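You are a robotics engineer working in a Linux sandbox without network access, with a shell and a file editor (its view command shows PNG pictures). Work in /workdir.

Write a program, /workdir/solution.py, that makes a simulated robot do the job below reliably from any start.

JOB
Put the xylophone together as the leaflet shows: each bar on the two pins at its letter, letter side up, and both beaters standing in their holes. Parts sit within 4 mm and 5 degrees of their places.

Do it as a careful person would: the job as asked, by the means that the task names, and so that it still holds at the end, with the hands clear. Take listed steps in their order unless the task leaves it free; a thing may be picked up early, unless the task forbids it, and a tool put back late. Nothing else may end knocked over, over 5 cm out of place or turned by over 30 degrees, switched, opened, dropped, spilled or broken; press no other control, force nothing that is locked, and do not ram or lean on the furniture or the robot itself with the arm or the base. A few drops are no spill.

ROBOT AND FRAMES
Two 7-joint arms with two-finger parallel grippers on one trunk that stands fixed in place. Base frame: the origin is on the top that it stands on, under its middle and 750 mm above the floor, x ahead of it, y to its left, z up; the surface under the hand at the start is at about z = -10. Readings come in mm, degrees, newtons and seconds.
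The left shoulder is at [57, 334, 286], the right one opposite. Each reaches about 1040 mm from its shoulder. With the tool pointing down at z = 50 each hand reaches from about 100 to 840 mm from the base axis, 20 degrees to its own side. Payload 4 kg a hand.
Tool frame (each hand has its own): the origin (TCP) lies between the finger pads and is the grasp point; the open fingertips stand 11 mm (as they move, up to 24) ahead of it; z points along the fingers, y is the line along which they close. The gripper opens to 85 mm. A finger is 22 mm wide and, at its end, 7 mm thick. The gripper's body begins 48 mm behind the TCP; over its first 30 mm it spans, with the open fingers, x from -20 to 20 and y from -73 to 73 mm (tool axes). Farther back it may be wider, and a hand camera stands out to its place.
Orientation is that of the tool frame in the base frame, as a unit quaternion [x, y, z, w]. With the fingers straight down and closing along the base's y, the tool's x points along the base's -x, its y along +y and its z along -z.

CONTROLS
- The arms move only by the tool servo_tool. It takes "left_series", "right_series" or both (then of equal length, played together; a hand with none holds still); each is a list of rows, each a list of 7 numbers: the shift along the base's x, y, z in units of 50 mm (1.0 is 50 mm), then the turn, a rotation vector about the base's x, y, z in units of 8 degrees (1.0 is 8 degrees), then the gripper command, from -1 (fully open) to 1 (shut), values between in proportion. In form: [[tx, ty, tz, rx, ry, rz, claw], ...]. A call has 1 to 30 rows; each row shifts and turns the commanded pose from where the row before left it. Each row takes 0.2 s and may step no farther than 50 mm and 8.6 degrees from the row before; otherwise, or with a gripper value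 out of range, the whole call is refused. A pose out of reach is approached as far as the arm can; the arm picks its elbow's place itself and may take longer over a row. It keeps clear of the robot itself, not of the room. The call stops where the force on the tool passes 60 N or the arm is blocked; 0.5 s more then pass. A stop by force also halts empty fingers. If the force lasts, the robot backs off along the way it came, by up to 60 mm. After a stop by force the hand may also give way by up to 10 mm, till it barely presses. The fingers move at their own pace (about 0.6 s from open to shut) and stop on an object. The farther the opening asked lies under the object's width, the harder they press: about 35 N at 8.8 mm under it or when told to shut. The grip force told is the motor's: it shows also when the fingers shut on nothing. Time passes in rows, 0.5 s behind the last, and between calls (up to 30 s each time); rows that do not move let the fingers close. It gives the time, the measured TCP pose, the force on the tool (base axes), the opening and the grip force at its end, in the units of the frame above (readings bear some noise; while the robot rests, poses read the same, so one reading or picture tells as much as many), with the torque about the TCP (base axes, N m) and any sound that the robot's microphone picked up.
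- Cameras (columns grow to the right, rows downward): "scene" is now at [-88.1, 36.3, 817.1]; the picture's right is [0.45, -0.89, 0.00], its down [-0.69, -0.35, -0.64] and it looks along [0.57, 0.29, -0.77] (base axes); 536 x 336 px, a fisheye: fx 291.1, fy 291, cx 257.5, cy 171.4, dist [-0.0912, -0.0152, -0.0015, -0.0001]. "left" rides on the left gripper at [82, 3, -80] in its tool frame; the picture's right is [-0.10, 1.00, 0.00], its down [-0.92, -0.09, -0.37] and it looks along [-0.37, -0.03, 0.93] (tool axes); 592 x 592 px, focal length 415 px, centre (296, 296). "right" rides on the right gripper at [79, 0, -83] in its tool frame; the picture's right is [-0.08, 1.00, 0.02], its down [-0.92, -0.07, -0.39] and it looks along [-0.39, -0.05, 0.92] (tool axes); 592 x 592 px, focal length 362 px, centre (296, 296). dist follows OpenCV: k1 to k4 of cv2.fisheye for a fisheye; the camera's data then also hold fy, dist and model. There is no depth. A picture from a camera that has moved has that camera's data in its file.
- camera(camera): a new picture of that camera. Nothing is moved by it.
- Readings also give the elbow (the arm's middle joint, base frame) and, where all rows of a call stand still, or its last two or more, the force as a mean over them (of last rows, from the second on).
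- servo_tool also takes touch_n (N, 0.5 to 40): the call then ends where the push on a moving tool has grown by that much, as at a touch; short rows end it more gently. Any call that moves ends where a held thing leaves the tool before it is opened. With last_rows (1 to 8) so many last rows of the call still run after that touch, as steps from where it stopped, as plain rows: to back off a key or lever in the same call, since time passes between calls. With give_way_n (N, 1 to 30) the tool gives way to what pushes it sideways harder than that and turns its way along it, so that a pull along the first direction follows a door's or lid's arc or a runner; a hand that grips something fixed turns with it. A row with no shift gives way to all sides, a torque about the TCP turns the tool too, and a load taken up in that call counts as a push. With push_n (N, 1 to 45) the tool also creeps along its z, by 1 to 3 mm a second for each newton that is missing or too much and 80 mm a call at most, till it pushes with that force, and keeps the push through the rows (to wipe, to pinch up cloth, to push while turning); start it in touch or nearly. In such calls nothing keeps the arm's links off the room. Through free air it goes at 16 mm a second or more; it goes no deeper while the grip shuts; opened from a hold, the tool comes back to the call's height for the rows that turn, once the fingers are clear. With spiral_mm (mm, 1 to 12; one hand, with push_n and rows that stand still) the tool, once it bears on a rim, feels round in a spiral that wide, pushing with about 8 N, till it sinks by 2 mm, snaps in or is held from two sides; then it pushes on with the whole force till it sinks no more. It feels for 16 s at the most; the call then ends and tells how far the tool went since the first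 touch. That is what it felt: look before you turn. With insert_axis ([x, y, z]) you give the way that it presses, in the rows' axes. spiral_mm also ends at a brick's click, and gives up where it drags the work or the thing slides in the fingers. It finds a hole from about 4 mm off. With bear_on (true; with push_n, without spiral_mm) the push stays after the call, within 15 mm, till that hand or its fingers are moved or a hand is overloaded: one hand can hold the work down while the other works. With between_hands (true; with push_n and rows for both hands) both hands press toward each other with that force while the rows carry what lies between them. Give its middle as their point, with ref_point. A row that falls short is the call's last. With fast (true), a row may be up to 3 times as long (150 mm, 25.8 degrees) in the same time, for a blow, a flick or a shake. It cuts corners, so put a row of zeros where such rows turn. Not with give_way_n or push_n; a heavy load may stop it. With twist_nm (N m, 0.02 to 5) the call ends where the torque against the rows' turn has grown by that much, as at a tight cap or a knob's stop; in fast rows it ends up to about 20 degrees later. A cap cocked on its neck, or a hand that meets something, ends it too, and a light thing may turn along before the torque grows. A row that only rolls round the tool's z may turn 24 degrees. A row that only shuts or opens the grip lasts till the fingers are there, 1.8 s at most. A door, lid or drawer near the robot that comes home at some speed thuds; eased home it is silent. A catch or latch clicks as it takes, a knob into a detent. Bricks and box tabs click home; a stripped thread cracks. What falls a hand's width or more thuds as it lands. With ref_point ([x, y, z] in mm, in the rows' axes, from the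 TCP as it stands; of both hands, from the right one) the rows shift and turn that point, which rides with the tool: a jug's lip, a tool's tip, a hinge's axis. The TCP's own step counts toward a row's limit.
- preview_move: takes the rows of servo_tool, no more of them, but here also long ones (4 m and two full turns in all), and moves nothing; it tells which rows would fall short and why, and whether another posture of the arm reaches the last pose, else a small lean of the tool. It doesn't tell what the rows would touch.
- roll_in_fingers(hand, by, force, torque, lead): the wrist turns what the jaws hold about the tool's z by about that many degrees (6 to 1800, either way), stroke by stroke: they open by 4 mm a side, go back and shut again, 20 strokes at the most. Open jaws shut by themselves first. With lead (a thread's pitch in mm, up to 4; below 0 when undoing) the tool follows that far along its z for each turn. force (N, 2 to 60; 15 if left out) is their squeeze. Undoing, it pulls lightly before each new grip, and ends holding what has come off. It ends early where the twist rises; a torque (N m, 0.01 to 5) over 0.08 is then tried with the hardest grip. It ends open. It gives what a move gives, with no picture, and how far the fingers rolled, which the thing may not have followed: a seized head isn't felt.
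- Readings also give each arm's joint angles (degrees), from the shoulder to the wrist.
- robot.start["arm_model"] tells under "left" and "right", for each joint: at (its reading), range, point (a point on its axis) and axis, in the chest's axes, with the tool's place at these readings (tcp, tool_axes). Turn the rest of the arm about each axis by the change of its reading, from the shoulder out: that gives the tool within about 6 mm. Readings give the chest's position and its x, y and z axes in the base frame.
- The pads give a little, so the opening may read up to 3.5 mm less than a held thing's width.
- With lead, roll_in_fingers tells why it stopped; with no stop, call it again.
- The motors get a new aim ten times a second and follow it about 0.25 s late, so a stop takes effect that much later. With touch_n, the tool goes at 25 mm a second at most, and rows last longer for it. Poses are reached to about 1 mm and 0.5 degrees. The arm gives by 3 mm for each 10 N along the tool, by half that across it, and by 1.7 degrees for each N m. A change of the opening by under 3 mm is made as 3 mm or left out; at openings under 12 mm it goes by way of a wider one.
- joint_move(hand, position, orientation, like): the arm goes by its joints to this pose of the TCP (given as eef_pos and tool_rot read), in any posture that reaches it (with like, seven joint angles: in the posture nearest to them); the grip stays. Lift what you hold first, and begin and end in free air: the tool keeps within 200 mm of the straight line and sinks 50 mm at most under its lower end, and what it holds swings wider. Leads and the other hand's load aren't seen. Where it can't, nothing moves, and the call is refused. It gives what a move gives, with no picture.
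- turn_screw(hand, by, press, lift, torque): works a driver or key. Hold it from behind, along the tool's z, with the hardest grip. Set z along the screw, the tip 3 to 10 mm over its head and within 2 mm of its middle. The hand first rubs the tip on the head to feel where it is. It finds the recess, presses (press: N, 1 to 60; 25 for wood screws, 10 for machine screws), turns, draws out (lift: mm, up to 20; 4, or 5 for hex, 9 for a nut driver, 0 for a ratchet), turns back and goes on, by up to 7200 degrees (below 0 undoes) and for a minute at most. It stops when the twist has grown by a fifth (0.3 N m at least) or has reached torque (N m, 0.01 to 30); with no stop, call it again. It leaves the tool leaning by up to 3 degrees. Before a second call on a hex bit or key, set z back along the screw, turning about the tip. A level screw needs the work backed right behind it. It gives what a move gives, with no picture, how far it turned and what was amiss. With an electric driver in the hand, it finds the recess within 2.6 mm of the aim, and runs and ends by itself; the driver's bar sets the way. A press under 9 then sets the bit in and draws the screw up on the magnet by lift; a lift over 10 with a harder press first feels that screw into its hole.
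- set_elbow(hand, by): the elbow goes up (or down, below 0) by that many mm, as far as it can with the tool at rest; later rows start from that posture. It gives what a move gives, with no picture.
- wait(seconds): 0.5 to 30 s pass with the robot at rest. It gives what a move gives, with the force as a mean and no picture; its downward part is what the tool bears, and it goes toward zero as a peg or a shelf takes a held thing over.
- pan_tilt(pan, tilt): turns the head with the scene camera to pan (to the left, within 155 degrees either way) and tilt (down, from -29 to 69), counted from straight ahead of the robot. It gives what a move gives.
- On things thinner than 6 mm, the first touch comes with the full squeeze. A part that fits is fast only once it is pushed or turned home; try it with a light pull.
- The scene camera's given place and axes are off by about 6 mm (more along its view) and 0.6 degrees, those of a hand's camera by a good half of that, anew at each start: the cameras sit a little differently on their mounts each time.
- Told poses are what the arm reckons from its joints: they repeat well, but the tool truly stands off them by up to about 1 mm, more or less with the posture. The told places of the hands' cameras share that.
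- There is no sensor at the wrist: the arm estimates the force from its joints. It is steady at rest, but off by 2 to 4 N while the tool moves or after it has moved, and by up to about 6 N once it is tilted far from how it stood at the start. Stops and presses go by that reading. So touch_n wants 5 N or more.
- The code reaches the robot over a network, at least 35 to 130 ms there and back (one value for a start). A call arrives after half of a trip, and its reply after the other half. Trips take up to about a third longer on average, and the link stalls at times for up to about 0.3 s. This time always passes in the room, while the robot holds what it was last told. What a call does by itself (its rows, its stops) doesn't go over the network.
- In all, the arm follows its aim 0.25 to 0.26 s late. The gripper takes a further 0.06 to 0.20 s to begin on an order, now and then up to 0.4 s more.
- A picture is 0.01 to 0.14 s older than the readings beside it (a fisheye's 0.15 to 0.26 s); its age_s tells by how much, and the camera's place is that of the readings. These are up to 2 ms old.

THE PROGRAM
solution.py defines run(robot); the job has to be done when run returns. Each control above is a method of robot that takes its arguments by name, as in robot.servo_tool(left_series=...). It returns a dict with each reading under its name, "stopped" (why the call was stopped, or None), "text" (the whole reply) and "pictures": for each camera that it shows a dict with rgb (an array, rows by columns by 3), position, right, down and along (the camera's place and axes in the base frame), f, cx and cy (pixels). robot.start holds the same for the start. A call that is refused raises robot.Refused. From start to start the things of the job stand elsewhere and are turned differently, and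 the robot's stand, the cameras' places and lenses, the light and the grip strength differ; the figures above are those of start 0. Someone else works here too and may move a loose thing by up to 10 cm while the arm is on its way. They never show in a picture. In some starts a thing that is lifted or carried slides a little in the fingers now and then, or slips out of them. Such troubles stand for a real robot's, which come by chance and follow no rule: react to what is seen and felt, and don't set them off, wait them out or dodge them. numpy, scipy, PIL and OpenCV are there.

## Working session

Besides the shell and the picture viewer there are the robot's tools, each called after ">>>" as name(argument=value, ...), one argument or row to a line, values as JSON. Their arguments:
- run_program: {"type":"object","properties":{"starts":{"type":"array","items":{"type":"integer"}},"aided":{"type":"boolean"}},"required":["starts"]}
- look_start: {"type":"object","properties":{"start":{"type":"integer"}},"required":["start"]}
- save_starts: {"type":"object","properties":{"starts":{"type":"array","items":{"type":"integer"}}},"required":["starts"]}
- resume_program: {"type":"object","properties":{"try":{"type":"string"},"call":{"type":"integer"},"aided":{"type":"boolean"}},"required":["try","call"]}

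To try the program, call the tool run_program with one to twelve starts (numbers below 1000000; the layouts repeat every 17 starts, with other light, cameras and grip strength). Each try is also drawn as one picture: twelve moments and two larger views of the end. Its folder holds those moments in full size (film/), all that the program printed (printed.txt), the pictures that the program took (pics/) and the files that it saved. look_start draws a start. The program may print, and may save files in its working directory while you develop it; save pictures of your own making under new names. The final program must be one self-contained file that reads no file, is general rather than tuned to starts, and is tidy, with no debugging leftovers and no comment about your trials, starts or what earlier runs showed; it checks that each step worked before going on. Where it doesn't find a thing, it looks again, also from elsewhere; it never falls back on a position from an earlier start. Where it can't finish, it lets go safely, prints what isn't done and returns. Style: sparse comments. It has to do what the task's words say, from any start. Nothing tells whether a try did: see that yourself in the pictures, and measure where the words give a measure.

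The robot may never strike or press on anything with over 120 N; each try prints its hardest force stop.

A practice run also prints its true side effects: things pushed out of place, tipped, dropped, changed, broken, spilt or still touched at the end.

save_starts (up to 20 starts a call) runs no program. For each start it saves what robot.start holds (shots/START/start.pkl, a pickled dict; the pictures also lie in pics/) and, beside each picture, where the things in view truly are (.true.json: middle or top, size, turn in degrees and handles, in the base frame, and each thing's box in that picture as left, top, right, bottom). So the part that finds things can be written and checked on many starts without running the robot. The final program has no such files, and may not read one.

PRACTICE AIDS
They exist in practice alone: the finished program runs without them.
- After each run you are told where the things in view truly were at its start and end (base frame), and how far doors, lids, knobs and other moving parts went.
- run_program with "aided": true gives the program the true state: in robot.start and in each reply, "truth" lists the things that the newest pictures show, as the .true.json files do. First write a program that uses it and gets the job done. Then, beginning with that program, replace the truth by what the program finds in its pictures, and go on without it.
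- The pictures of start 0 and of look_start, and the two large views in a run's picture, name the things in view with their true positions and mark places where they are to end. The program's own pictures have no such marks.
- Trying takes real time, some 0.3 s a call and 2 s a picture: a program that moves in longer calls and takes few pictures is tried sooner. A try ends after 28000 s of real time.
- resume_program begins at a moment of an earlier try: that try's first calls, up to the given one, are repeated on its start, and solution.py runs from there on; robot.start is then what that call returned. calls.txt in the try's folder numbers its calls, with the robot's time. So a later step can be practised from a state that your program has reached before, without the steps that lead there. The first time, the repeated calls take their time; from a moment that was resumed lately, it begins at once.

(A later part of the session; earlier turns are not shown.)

View /workdir/dev/lay0.png

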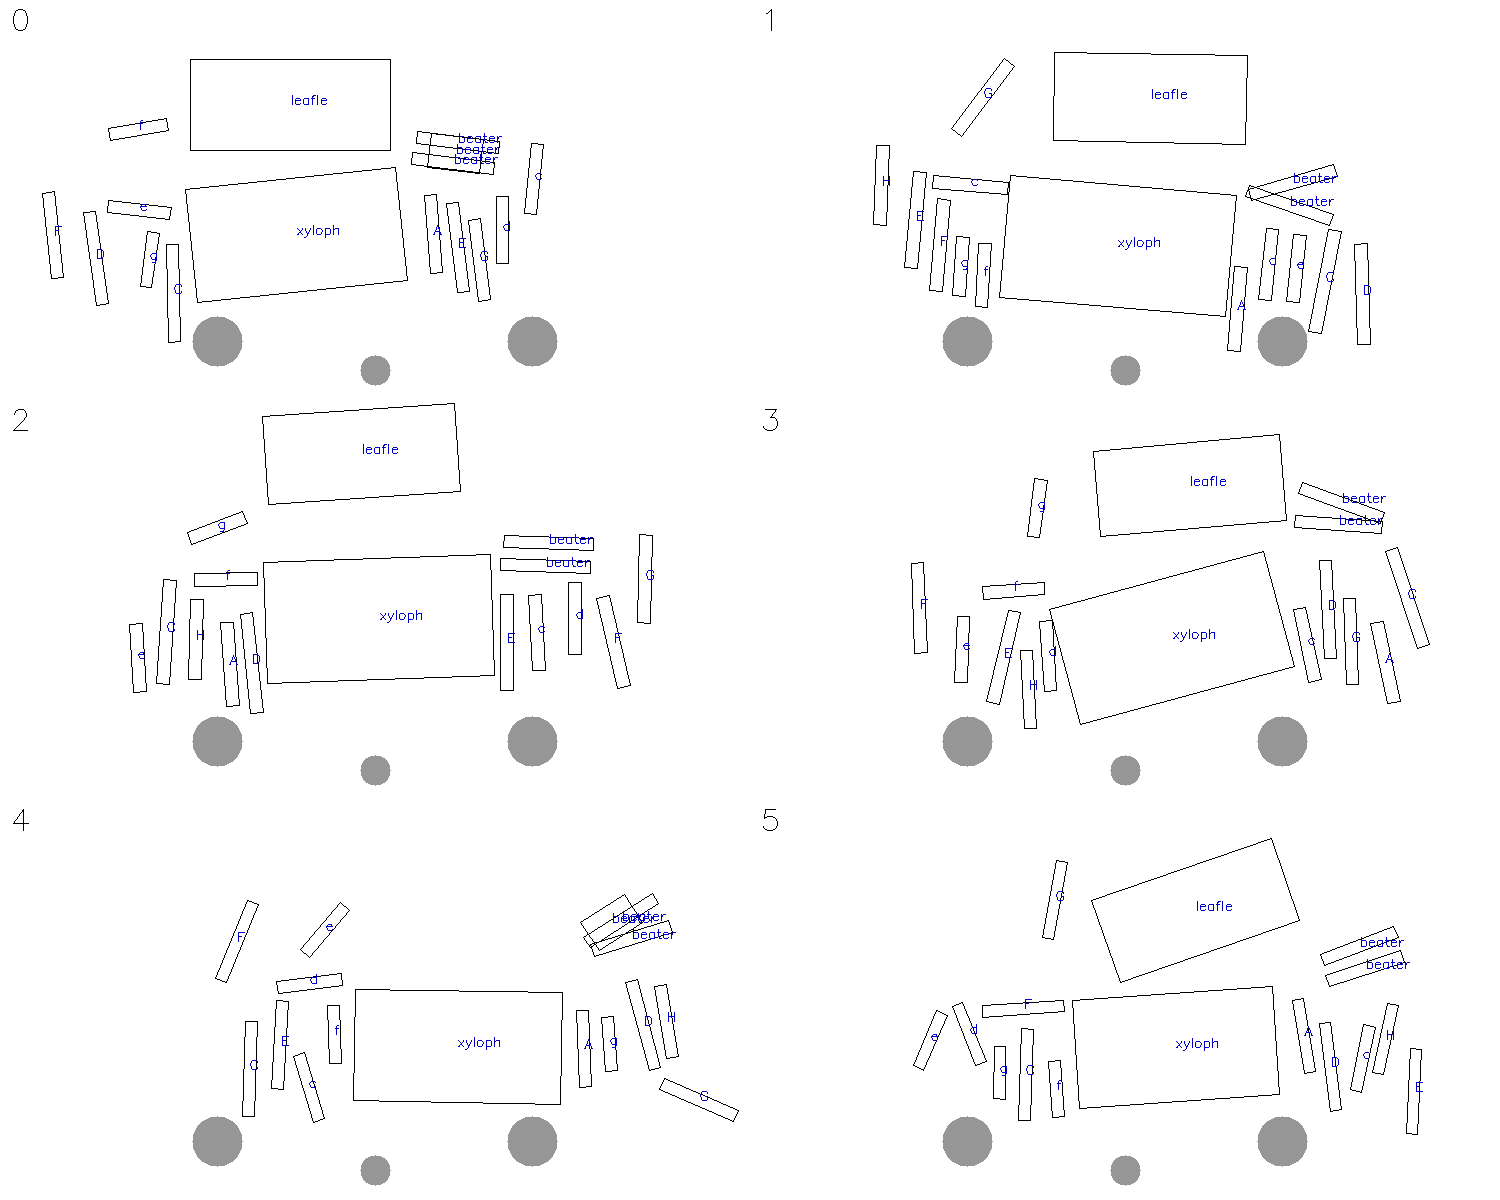

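View /workdir/dev/lay6.png

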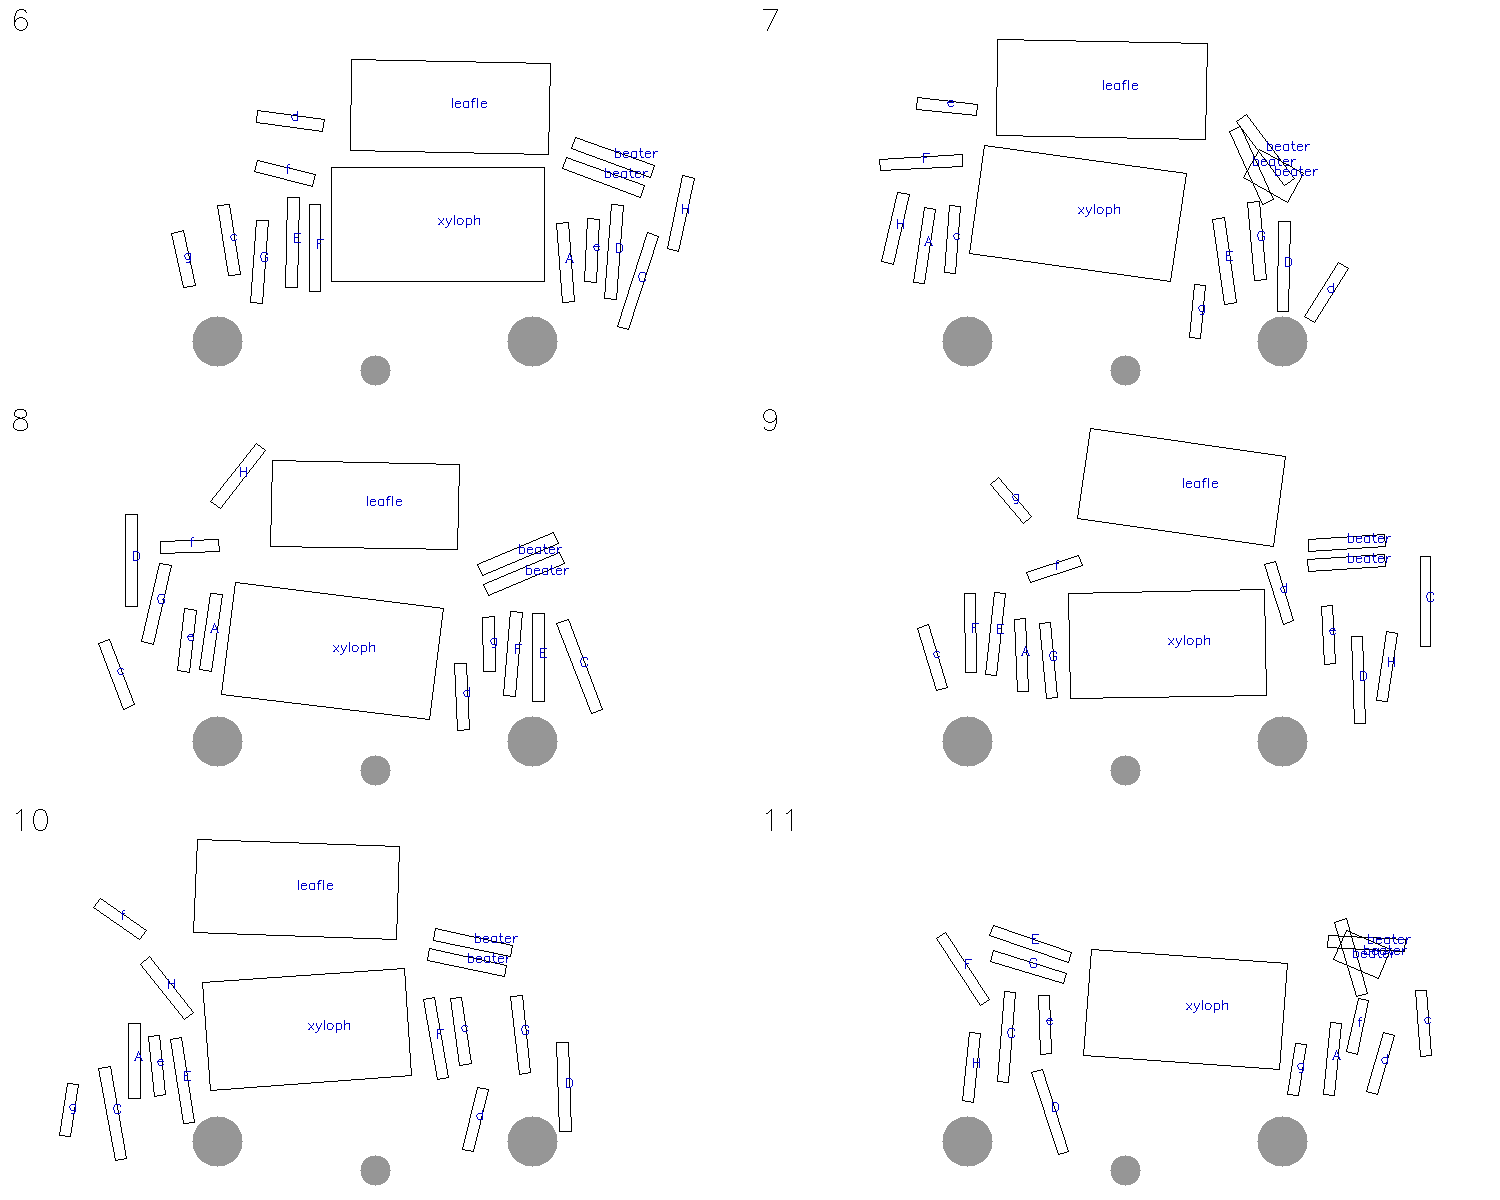

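View /workdir/dev/lay12.png

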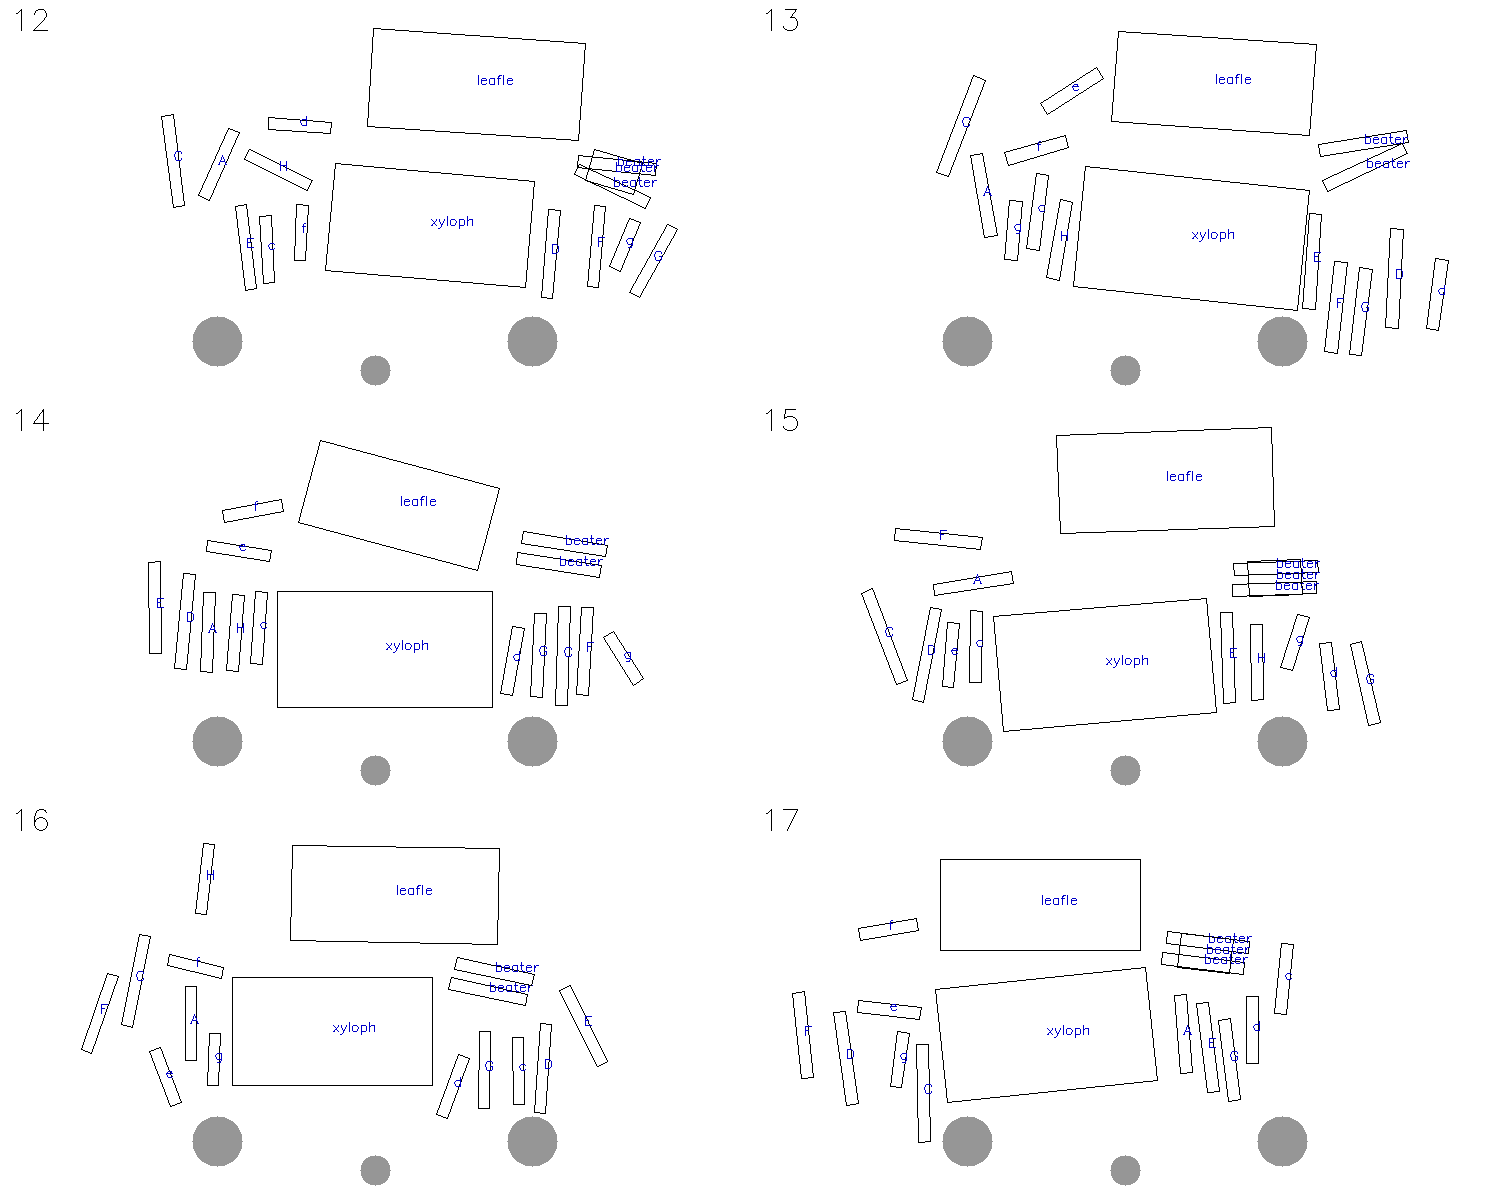

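```bash
cd /workdir; python3 -c "
import pickle,cv2,numpy as np
ims=[]
for s in range(18):
    d=pickle.load(open(f'shots/{s}/start.pkl','rb'))
    print(s,[(c,p['rgb'].shape[:2],p['f'],p.get('model')) for c,p in d['pictures'].items()],d['left_eef_pos'],d['right_eef_pos'],d['head pan, tilt'],d['left_joint angles'],d['right_joint angles'])
    ims.append(cv2.resize(d['pictures']['scene']['rgb'][:,:,::-1],(536,336)))
cv2.imwrite('dev/sc0.png',np.vstack([np.hstack(ims[i:i+3]) for i in (0,3,6)]))
cv2.imwrite('dev/sc1.png',np.vstack([np.hstack(ims[i:i+3]) for i in (9,12,15)]))
"
```

```text
0 [('scene', (336, 536), 291.1, 'fisheye'), ('right', (592, 592), 361.8, None), ('left', (592, 592), 414.7, None)] [462.3, 286.1, 344.7] [436.0, -143.8, 263.8] [26.8, 50.3] [-35.0, 22.1, -60.4, 83.6, 19.2, 85.2, 154.9] [0.4, 21.5, -36.1, 92.7, 13.2, 70.2, 141.0]
1 [('scene', (336, 536), 277.1, 'fisheye'), ('right', (592, 592), 445.1, None), ('left', (592, 592), 432.5, None)] [470.5, 273.0, 277.5] [438.7, -137.1, 347.6] [-4.3, 60.3] [-30.1, 25.2, -55.5, 91.7, 21.4, 74.4, 151.2] [1.0, 19.3, -37.4, 79.6, 11.6, 85.0, 142.1]
2 [('scene', (336, 536), 269.3, 'fisheye'), ('right', (592, 592), 395.2, None), ('left', (592, 592), 418.7, None)] [444.0, 120.1, 243.9] [427.8, -169.2, 343.0] [-10.9, 50.2] [4.5, 24.8, -34.9, 91.9, 15.0, 68.0, 137.4] [-15.1, 19.6, -54.4, 84.5, 15.9, 83.9, 140.6]
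3 [('scene', (336, 536), 273.4, 'fisheye'), ('right', (592, 592), 401.2, None), ('left', (592, 592), 407.3, None)] [435.2, 149.9, 343.1] [465.8, -280.5, 304.5] [-5.3, 47.7] [0.5, 17.5, -34.7, 82.2, 10.0, 83.3, 144.8] [-40.6, 36.1, -82.3, 88.7, 35.8, 86.5, 137.6]
4 [('scene', (336, 536), 275.2, 'fisheye'), ('right', (592, 592), 411.2, None), ('left', (592, 592), 386.5, None)] [375.6, -27.0, 261.0] [463.7, -498.0, 314.3] [-33.1, 46.0] [50.7, 24.9, 3.5, 83.1, -1.6, 72.1, 133.0] [10.1, 21.4, 48.1, 84.9, -16.0, 80.8, -141.4]
5 [('scene', (336, 536), 264.6, 'fisheye'), ('right', (592, 592), 453.1, None), ('left', (592, 592), 387.9, None)] [375.7, -19.9, 275.8] [512.4, -485.5, 298.4] [-1.5, 68.8] [39.9, 24.3, -12.0, 81.9, 5.1, 74.3, 127.8] [12.7, 29.5, 53.2, 79.0, -23.4, 82.8, -140.3]
6 [('scene', (336, 536), 256.2, 'fisheye'), ('right', (592, 592), 423.7, None), ('left', (592, 592), 419.5, None)] [425.8, 174.1, 336.3] [427.1, -171.0, 316.9] [1.7, 60.2] [-6.3, 15.8, -39.0, 86.3, 10.0, 81.5, 146.9] [-13.5, 19.4, -50.8, 88.8, 15.2, 79.0, 141.4]
7 [('scene', (336, 536), 284.7, 'fisheye'), ('right', (592, 592), 405.0, None), ('left', (592, 592), 364.0, None)] [366.8, 82.1, 332.5] [480.4, -254.6, 333.2] [31.7, 68.8] [39.0, 11.7, 0.3, 88.5, 0.0, 79.9, 141.3] [-31.5, 30.0, -69.3, 81.2, 28.0, 87.5, 143.7]
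8 [('scene', (336, 536), 257.4, 'fisheye'), ('right', (592, 592), 455.9, None), ('left', (592, 592), 434.3, None)] [433.6, 153.3, 299.5] [530.3, -407.1, 297.5] [14.7, 47.1] [-2.1, 19.1, -37.6, 89.2, 11.9, 75.8, 143.1] [27.3, 32.9, 64.2, 79.6, -29.4, 85.3, -144.6]
9 [('scene', (336, 536), 278.4, 'fisheye'), ('right', (592, 592), 378.8, None), ('left', (592, 592), 419.0, None)] [396.9, 231.8, 323.1] [433.5, -153.5, 287.4] [-4.7, 62.5] [-41.3, 20.2, -77.1, 95.5, 19.9, 80.4, 141.6] [-3.8, 20.1, -40.0, 90.8, 13.3, 74.0, 141.8]
10 [('scene', (336, 536), 258.8, 'fisheye'), ('right', (592, 592), 407.0, None), ('left', (592, 592), 436.2, None)] [431.3, 602.3, 275.4] [375.1, 27.6, 299.0] [-1.6, 45.2] [-21.3, 22.7, 22.4, 85.1, -8.8, 73.8, -135.5] [48.4, 23.6, -0.2, 77.9, 0.0, 78.4, 131.5]
11 [('scene', (336, 536), 261.0, 'fisheye'), ('right', (592, 592), 442.6, None), ('left', (592, 592), 406.9, None)] [375.7, -11.1, 337.2] [477.4, -582.1, 275.2] [-8.4, 49.0] [53.8, 21.1, 10.3, 74.9, -3.7, 84.4, 136.2] [-10.4, 27.7, 33.6, 79.8, -15.2, 77.0, -135.5]
12 [('scene', (336, 536), 277.3, 'fisheye'), ('right', (592, 592), 399.1, None), ('left', (592, 592), 430.2, None)] [434.4, 151.5, 246.7] [478.3, -258.6, 334.1] [-12.7, 57.8] [-3.4, 22.8, -40.3, 95.6, 15.8, 67.4, 139.2] [-33.1, 30.5, -71.6, 81.7, 28.9, 87.9, 143.1]
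13 [('scene', (336, 536), 250.1, 'fisheye'), ('right', (592, 592), 429.5, None), ('left', (592, 592), 449.6, None)] [375.7, -19.5, 341.1] [181.4, -657.1, 333.7] [-13.0, 68.2] [54.4, 22.0, 10.4, 72.8, -3.9, 85.6, 135.6] [-41.0, 5.4, 32.3, 96.6, -3.0, 78.8, -106.3]
14 [('scene', (336, 536), 273.9, 'fisheye'), ('right', (592, 592), 455.1, None), ('left', (592, 592), 369.1, None)] [434.0, 152.0, 316.4] [481.7, -251.6, 283.5] [-2.5, 64.7] [1.7, 17.7, -32.3, 86.6, 9.5, 78.5, 145.3] [-31.2, 32.7, -68.5, 88.0, 30.6, 80.2, 140.6]
15 [('scene', (336, 536), 282.4, 'fisheye'), ('right', (592, 592), 390.4, None), ('left', (592, 592), 437.6, None)] [540.5, 46.9, 343.0] [420.9, -446.5, 309.5] [-11.9, 68.8] [23.6, 36.6, -16.1, 49.5, 9.5, 94.9, 144.3] [26.4, 13.8, 56.4, 96.0, -11.8, 76.5, -148.1]
16 [('scene', (336, 536), 271.8, 'fisheye'), ('right', (592, 592), 389.4, None), ('left', (592, 592), 404.2, None)] [467.1, 346.3, 318.0] [448.4, -101.0, 290.2] [10.7, 68.2] [42.2, 20.1, 62.7, 90.0, -18.0, 80.9, -158.0] [10.2, 23.5, -30.3, 83.5, 12.0, 76.3, 138.8]
17 [('scene', (336, 536), 273.3, 'fisheye'), ('right', (592, 592), 428.5, None), ('left', (592, 592), 386.4, None)] [378.9, 260.5, 331.8] [446.9, -108.5, 268.0] [3.7, 58.6] [-54.4, 22.2, -90.2, 97.8, 22.4, 82.9, 141.2] [8.4, 23.8, -31.2, 87.5, 12.7, 72.2, 138.6]
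```

View /workdir/dev/sc0.png

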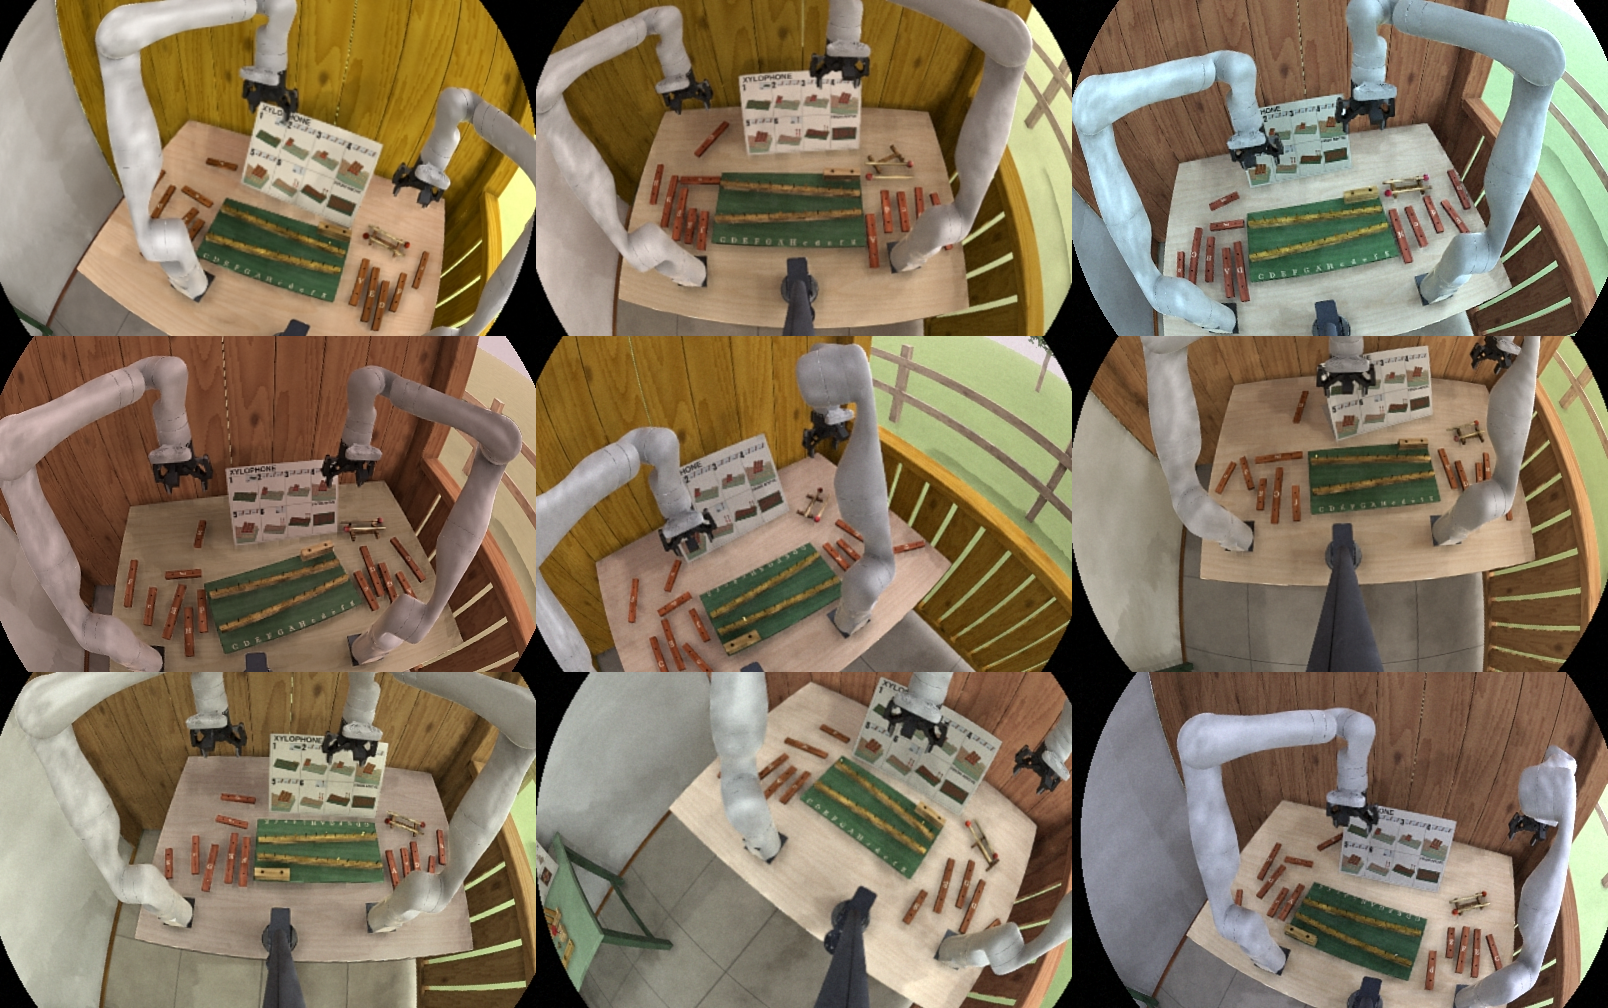

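```bash
cd /workdir; cat > dev/base.py <<'E'
import numpy as np, pickle
from scipy.spatial.transform import Rotation as Rot
def down(yaw, lean=0.0):
    return (Rot.from_euler('z', yaw, degrees=True) * Rot.from_euler('x', 180, degrees=True) * Rot.from_euler('y', lean, degrees=True)).as_matrix()
class X:
    def __init__(s, robot):
        s.r=robot; s.last=robot.start; s.n=0; s.claw={'left':-1,'right':-1}
    def pose(s,h): return np.array(s.last[h+'_eef_pos']), Rot.from_quat(s.last[h+'_tool_rot']).as_matrix()
    def rows(s,h,p,R,step=45):
        p0,R0=s.pose(h); d=np.array(p)-p0; w=Rot.from_matrix(R@R0.T).as_rotvec(degrees=True)
        n=int(max(1,np.ceil(np.linalg.norm(d)/step),np.ceil(np.linalg.norm(w)/8)))
        return [[*(d/n/50),*(w/n/8),s.claw[h]]]*n
    def go(s,h,p,R,step=45,**k):
        s.last=s.r.servo_tool(**{h+'_series':s.rows(h,p,R,step)},**k)
        print('go',h,np.round(p,1),'->',s.last[h+'_eef_pos'],s.last[h+'_joint angles'],s.last['stopped'],list(s.last['pictures']),s.last['time'])
    def jm(s,h,p,R,**k):
        s.last=s.r.joint_move(hand=h,position=list(map(float,p)),orientation=list(Rot.from_matrix(R).as_quat()),**k)
        print('jm',h,np.round(p,1),'->',s.last[h+'_eef_pos'],s.last[h+'_joint angles'],s.last['stopped'],s.last['time'])
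    def pic(s,c):
        o=s.r.camera(camera=c); 
        pickle.dump((c,o,{k:v for k,v in s.last.items() if k!='pictures'}),open(f'v{s.n:03d}.pkl','wb')); s.n+=1
        return o
E
cat dev/base.py > solution.py; cat >> solution.py <<'E'
def run(robot):
    x=X(robot)
    print(robot.start.get('truth'))
    x.jm('right',[350,-400,300],down(0),like=[0,20,0,90,0,70,0])
    x.jm('left',[350,300,300],down(0),like=[0,20,0,90,0,70,0])
    print(x.last['text'])
    x.go('left',[300,170,280],down(0)); print(x.last['text'])
    o=x.pic('left'); print(o['text'],o.keys())
    x.go('left',[330,170,260],down(0,70)); x.pic('left')
    x.go('left',[400,280,200],down(0,70)); x.pic('left')
    x.go('left',[400,80,130],down(0,70)); x.pic('left')
    x.go('left',[280,280,130],down(0)); x.pic('left')
    x.go('left',[300,60,130],down(0)); x.pic('left')
    x.go('left',[300,60,130],down(-90)); x.pic('left')
    x.go('left',[300,280,130],down(-90)); x.pic('left')
    x.go('left',[336,495,130],down(84)); x.pic('left')
    x.go('left',[336,495,40],down(84)); x.pic('left')
    x.go('left',[336,495,250],down(84)); x.pic('left')
    x.go('right',[455,-169,120],down(0)); x.pic('right')
    x.go('right',[350,-300,300],down(0)); x.pic('right')
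    for p in ([200,-330,0],[300,-330,0],[300,400,60]):
        o=robot.preview_move(right_series=x.rows('right',p,down(0))); print(o)
    o=robot.pan_tilt(pan=0,tilt=60); print(o['text'],list(o['pictures']))
    x.pic('scene')
E
```

```text
(no output)
```

>>> run_program(
  starts=[0],
  aided=true,
)

```text
start 0: the program ran to its end; ended at 47 s after 33 calls; force stops 0; side effects: none; picture: runs/003_start0/film.png
truly, at the start (base frame, mm): xylophone frame middle [284.0, 165.0, 25.0], turned -84.0 degrees; low c note bar middle [161.0, 423.0, -3.0], turned 91.0 degrees; low d note bar middle [235.0, 586.0, -3.0], turned 98.0 degrees; low e note bar middle [257.0, -174.0, -3.0], turned -83.0 degrees; low f note bar middle [283.0, 676.0, -3.0], turned -84.0 degrees; low g note bar middle [231.0, -220.0, -3.0], turned 97.0 degrees; low a note bar middle [285.0, -123.0, -3.0], turned 94.0 degrees; high c note bar middle [401.0, -334.0, -3.0], turned 84.0 degrees; high d note bar middle [294.0, -267.0, -3.0], turned 90.0 degrees; high e note bar middle [336.0, 495.0, -3.0], turned -6.0 degrees; high f note bar middle [505.0, 496.0, -3.0], turned -170.0 degrees; high g note bar middle [232.0, 473.0, -3.0], turned -98.0 degrees; beater middle [433.0, -164.0, 9.0], turned -7.0 degrees; beater middle [477.0, -174.0, 9.0], turned -7.0 degrees; beater rest middle [455.0, -169.0, 1.0], turned -97.0 degrees; leaflet middle [557.0, 178.0, 123.0], turned -90.0 degrees
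truly, at the end (base frame, mm): xylophone frame middle [284.0, 165.0, 25.0], turned -84.0 degrees; low c note bar middle [161.0, 423.0, -3.0], turned 91.0 degrees; low d note bar middle [235.0, 586.0, -3.0], turned 98.0 degrees; low e note bar middle [257.0, -174.0, -3.0], turned -83.0 degrees; low f note bar middle [283.0, 676.0, -3.0], turned -84.0 degrees; low g note bar middle [231.0, -220.0, -3.0], turned 97.0 degrees; low a note bar middle [285.0, -123.0, -3.0], turned 94.0 degrees; low h note bar middle [124.0, 523.0, -3.0], turned 90.0 degrees; high c note bar middle [401.0, -334.0, -3.0], turned 84.0 degrees; high d note bar middle [294.0, -267.0, -3.0], turned 90.0 degrees; high e note bar middle [336.0, 495.0, -3.0], turned -6.0 degrees; high f note bar middle [505.0, 496.0, -3.0], turned -170.0 degrees; high g note bar middle [232.0, 473.0, -3.0], turned -98.0 degrees; beater middle [433.0, -164.0, 9.0], turned -7.0 degrees; beater middle [477.0, -174.0, 9.0], turned -7.0 degrees; beater rest middle [455.0, -169.0, 1.0], turned -97.0 degrees
0], 'yaw': -83.0, 'tilt': 0, 'foot_top_z': [-10.0, 4.0]}, {'name': 'low f note bar', 'centre': [283.0, 676.0, -3.0], 'size': [25.0, 180.0, 14.0], 'yaw': -84.0, 'tilt': 0, 'foot_top_z': [-10.0, 4.0]}, {'name': 'low g note bar', 'centre': [231.0, -220.0, -3.0], 'size': [25.0, 172.0, 14.0], 'yaw': 97.0, 'tilt': 0, 'foot_top_z': [-10.0, 4.0]}, {'name': 'low a note bar', 'centre': [285.0, -123.0, -3.0], 'size': [25.0, 164.0, 14.0], 'yaw': 94.0, 'tilt': 0, 'foot_top_z': [-10.0, 4.0]}, {'name': 'low h note bar', 'centre': [124.0, 523.0, -3.0], 'size': [25.0, 156.0, 14.0], 'yaw': 90.0, 'tilt': 0, 'foot_top_z': [-10.0, 4.0]}, {'name': 'high c note bar', 'centre': [401.0, -334.0, -3.0], 'size': [25.0, 148.0, 14.0], 'yaw': 84.0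, 'tilt': 0, 'foot_top_z': [-10.0, 4.0]}, {'name': 'high d note bar', 'centre': [294.0, -267.0, -3.0], 'size': [25.0, 140.0, 14.0], 'yaw': 90.0, 'tilt': 0, 'foot_top_z': [-10.0, 4.0]}, {'name': 'high e note bar', 'centre': [336.0, 495.0, -3.0], 'size': [25.0, 132.0, 14.0], 'yaw': -6.0, 'tilt': 0, 'foot_top_z': [-10.0, 4.0]}, {'name': 'high f note bar', 'centre': [505.0, 496.0, -3.0], 'size': [25.0, 124.0, 14.0], 'yaw': -170.0, 'tilt': 0, 'foot_top_z': [-10.0, 4.0]}, {'name': 'high g note bar', 'centre': [232.0, 473.0, -3.0], 'size': [25.0, 116.0, 14.0], 'yaw': -98.0, 'tilt': 0, 'foot_top_z': [-10.0, 4.0]}, {'name': 'beater', 'centre': [433.0, -164.0, 9.0], 'size': [25.0, 25.0, 174.0], 'yaw': -7.0, 'tilt': 90, 'foot_top_z': [-5.0, 23.0]}, {'name': 'beater', 'centre': [477.0, -174.0, 9.0], 'size': [25.0, 25.0, 174.0], 'yaw': -7.0, 'tilt': 90, 'foot_top_z': [-5.0, 23.0]}, {'name': 'beater rest', 'centre': [455.0, -169.0, 1.0], 'size': [110.0, 72.0, 21.0], 'yaw': -97.0, 'tilt': 0, 'foot_top_z': [-10.0, 11.0]}], 'pictures': {}}
time: 46.7
left_eef_pos: [336.2, 495.7, 250.6]
left_tool_rot: [0.741, 0.671, 0.001, 0.001]
left_wrist_force: [1.7, -0.8, -1.2]
left_ft_torque: [-0.15, 0.29, 0.06]
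left_finger_gap: 85.1
left_grip_force: 0.1
left_joint angles: [-35.3, 5.8, -4.4, 111.5, 0.4, 62.5, -53.5]
left_elbow: [90.9, 359.2, 703.9]
right_eef_pos: [349.7, -300.2, 300.2]
right_tool_rot: [1.0, -0.002, -0.002, -0.003]
right_wrist_force: [-0.2, -0.6, 0.3]
right_ft_torque: [0.18, -0.03, -0.23]
right_finger_gap: 85.1
right_grip_force: 0.1
right_joint angles: [-4.1, -0.7, -9.2, 108.6, -0.5, 72.2, -5.2]
right_elbow: [53.1, -335.0, 707.0]
chest position: [-0.0, 0.1, 285.9]
chest axes: [[1.0, 0.0, 0.0], [0.0, 1.0, 0.0], [0.0, 0.0, 1.0]]
head pan, tilt: [0.0, 60.0] []
```

```bash
cd /workdir; ls runs/003_start0 runs/003_start0/pics; cut -c1-700 runs/003_start0/printed.txt | grep -v "^left_\|^right_\|^chest\|^head"; cat runs/003_start0/calls.txt | cut -c1-150 | head -8
```

```text
runs/003_start0:
calls.txt
film
film.png
pics
printed.txt
solution.py
v000.pkl
v001.pkl
v002.pkl
v003.pkl
v004.pkl
v005.pkl
v006.pkl
v007.pkl
v008.pkl
v009.pkl
v010.pkl
v011.pkl
v012.pkl
v013.pkl

runs/003_start0/pics:
000_left.json
000_left.png
000_right.json
000_right.png
000_scene.json
000_scene.png
006_left.json
006_left.png
008_left.json
008_left.png
011_left.json
011_left.png
013_left.json
013_left.png
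015_left.json
015_left.png
018_left.json
018_left.png
020_left.json
020_left.png
022_left.json
022_left.png
026_left.json
026_left.png
028_left.json
028_left.png
030_left.json
030_left.png
033_right.json
033_right.png
035_right.json
035_right.png
040_scene.json
040_scene.png
[{'name': 'xylophone frame', 'centre': [284.0, 165.0, 25.0], 'size': [444.0, 238.0, 69.0], 'yaw': -84.0, 'tilt': 0, 'foot_top_z': [-10.0, 59.0]}, {'name': 'low c note bar', 'centre': [161.0, 423.0, -3.0], 'size': [25.0, 204.0, 14.0], 'yaw': 91.0, 'tilt': 0, 'foot_top_z': [-10.0, 4.0]}, {'name': 'low d note bar', 'centre': [235.0, 586.0, -3.0], 'size': [25.0, 196.0, 14.0], 'yaw': 98.0, 'tilt': 0, 'foot_top_z': [-10.0, 4.0]}, {'name': 'low e note bar', 'centre': [257.0, -174.0, -3.0], 'size': [25.0, 188.0, 14.0], 'yaw': -83.0, 'tilt': 0, 'foot_top_z': [-10.0, 4.0]}, {'name': 'low f note bar', 'centre': [283.0, 676.0, -3.0], 'size': [25.0, 180.0, 14.0], 'yaw': -84.0, 'tilt': 0, 'foot_top_z': [-
jm right [ 350 -400  300] -> [349.8, -399.8, 299.6] [-16.9, -0.1, -3.1, 108.1, 0.0, 71.9, 13.5] None 7.1
jm left [350 300 300] -> [350.1, 300.1, 299.9] [-23.9, 0.0, -29.3, 108.0, 0.1, 72.2, -5.2] None 15.9
time: 15.9
go left [300 170 280] -> [300.7, 170.5, 280.2] [-9.6, 0.6, -42.8, 111.4, 0.5, 67.9, -33.5] None [] 18.1
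time: 18.1
left joints allow a turn about the tool's z of: [210.0, -140.0]
taken dict_keys(['stopped', 'text', 'taken', 'truth', 'pictures'])
go left [330 170 260] -> [321.9, 169.8, 265.7] [-23.0, -37.8, -62.8, 145.0, 6.1, 14.1, -52.2] None [] 20.2
go left [400 280 200] -> [322.2, 169.7, 265.7] [-23.1, -37.7, -62.8, 144.8, 6.1, 14.2, -52.1] None [] 21.1
go left [400  80 130] -> [324.0, 168.1, 263.5] [-22.9, -35.5, -65.7, 145.0, 20.8, 13.9, -68.5] None [] 22.8
go left [280 280 130] -> [279.4, 279.9, 130.0] [-6.1, 8.3, -20.3, 139.2, 4.9, 32.9, -18.2] None [] 25.1
go left [300  60 130] -> [299.9, 59.3, 129.9] [31.9, 23.9, -22.0, 116.2, 13.4, 42.8, -62.2] None [] 26.8
go left [300  60 130] -> [300.6, 61.0, 130.2] [14.9, 29.5, -45.6, 115.9, 28.7, 46.6, 12.7] None [] 29.9
go left [300 280 130] -> [298.9, 280.3, 130.1] [-34.5, 17.1, -54.8, 135.4, 23.4, 36.8, 51.7] None [] 31.8
go left [336 495 130] -> [336.6, 495.0, 129.6] [-34.4, 18.0, -3.9, 123.8, 1.6, 38.4, -54.5] None [] 37.7
go left [336 495  40] -> [336.2, 494.6, 40.2] [-31.9, 31.2, -1.5, 129.3, 3.1, 19.6, -56.1] None [] 38.8
go left [336 495 250] -> [335.2, 495.0, 250.7] [-35.3, 5.6, -4.4, 111.8, 0.3, 62.3, -53.5] None [] 40.5
go right [ 455 -169  120] -> [454.8, -168.7, 119.8] [13.7, 30.1, -11.9, 105.7, 8.5, 45.2, -29.8] None [] 42.8
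go right [ 350 -300  300] -> [349.6, -300.2, 300.4] [-4.2, -0.9, -9.2, 108.8, -0.6, 72.0, -5.0] None [] 44.7
{'stopped': None, 'text': 'right hand would fall short: row 6, 7, 8 (row 6: joint 4 at its end (1 is at the shoulder); short by 41.0 mm and 0.0 degrees; no clear posture reaches the last pose from here; it does with the tool turned by [-21.0, 21.0, 0.0] degrees about the base axes)', 'right hand would fall short': 'row 6, 7, 8 (row 6: joint 4 at its end (1 is at the shoulder); short by 41.0 mm and 0.0 degrees; no clear posture reaches the last pose from here; it does with the tool turned by [-21.0, 21.0, 0.0] degrees about the base axes)', 'truth': [{'name': 'xylophone frame', 'centre': [284.0, 165.0, 25.0], 'size': [444.0, 238.0, 69.0], 'yaw': -84.0, 'tilt': 0, 'foot_top_z': [-10.0, 59.0]},
{'stopped': None, 'text': 'every row is in reach', 'every row is in reach': '', 'truth': [{'name': 'xylophone frame', 'centre': [284.0, 165.0, 25.0], 'size': [444.0, 238.0, 69.0], 'yaw': -84.0, 'tilt': 0, 'foot_top_z': [-10.0, 59.0]}, {'name': 'low c note bar', 'centre': [161.0, 423.0, -3.0], 'size': [25.0, 204.0, 14.0], 'yaw': 91.0, 'tilt': 0, 'foot_top_z': [-10.0, 4.0]}, {'name': 'low d note bar', 'centre': [235.0, 586.0, -3.0], 'size': [25.0, 196.0, 14.0], 'yaw': 98.0, 'tilt': 0, 'foot_top_z': [-10.0, 4.0]}, {'name': 'low e note bar', 'centre': [257.0, -174.0, -3.0], 'size': [25.0, 188.0, 14.0], 'yaw': -83.0, 'tilt': 0, 'foot_top_z': [-10.0, 4.0]}, {'name': 'low f note bar', 'centre': [28
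{'stopped': None, 'text': 'right hand would fall short: row 17 (row 17: joint 4 at its end (1 is at the shoulder); short by 45.0 mm and 0.0 degrees; no clear posture reaches the last pose from here; it does with the tool turned by [30.0, 0.0, 0.0] degrees about the base axes)', 'right hand would fall short': 'row 17 (row 17: joint 4 at its end (1 is at the shoulder); short by 45.0 mm and 0.0 degrees; no clear posture reaches the last pose from here; it does with the tool turned by [30.0, 0.0, 0.0] degrees about the base axes)', 'truth': [{'name': 'xylophone frame', 'centre': [284.0, 165.0, 25.0], 'size': [444.0, 238.0, 69.0], 'yaw': -84.0, 'tilt': 0, 'foot_top_z': [-10.0, 59.0]}, {'name': 'l
time: 46.7
1 7.1 s joint_move
2 15.9 s joint_move
3 18.1 s servo_tool
4 18.2 s camera
5 20.2 s servo_tool
6 20.3 s camera
7 21.1 s servo_tool
8 21.2 s camera
```

View /workdir/runs/003_start0/film.png

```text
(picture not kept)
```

```bash
cd /workdir; cat > dev/mont.py <<'E'
import sys,cv2,numpy as np
out=sys.argv[1]; cols=int(sys.argv[2]); sz=int(sys.argv[3]); ims=[]
for f in sys.argv[4:]:
    im=cv2.imread(f); k=sz/max(im.shape[:2]); im=cv2.resize(im,None,fx=k,fy=k,interpolation=cv2.INTER_CUBIC if k>1 else cv2.INTER_AREA)
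    cv2.putText(im,f.split('/')[-1],(5,15),0,.5,(255,0,255)); ims.append(im)
H=max(i.shape[0] for i in ims);W=max(i.shape[1] for i in ims)
ims=[cv2.copyMakeBorder(i,0,H-i.shape[0],0,W-i.shape[1],0) for i in ims]
while len(ims)%cols: ims.append(ims[0]*0)
cv2.imwrite(out,np.vstack([np.hstack(ims[i:i+cols]) for i in range(0,len(ims),cols)]))
E
cd runs/003_start0/pics; python3 /workdir/dev/mont.py /workdir/dev/m.png 3 592 006_left.png 008_left.png 015_left.png 018_left.png 020_left.png 022_left.png;  python3 /workdir/dev/mont.py /workdir/dev/m2.png 3 592 026_left.png 028_left.png 033_right.png
```

```text
(no output)
```

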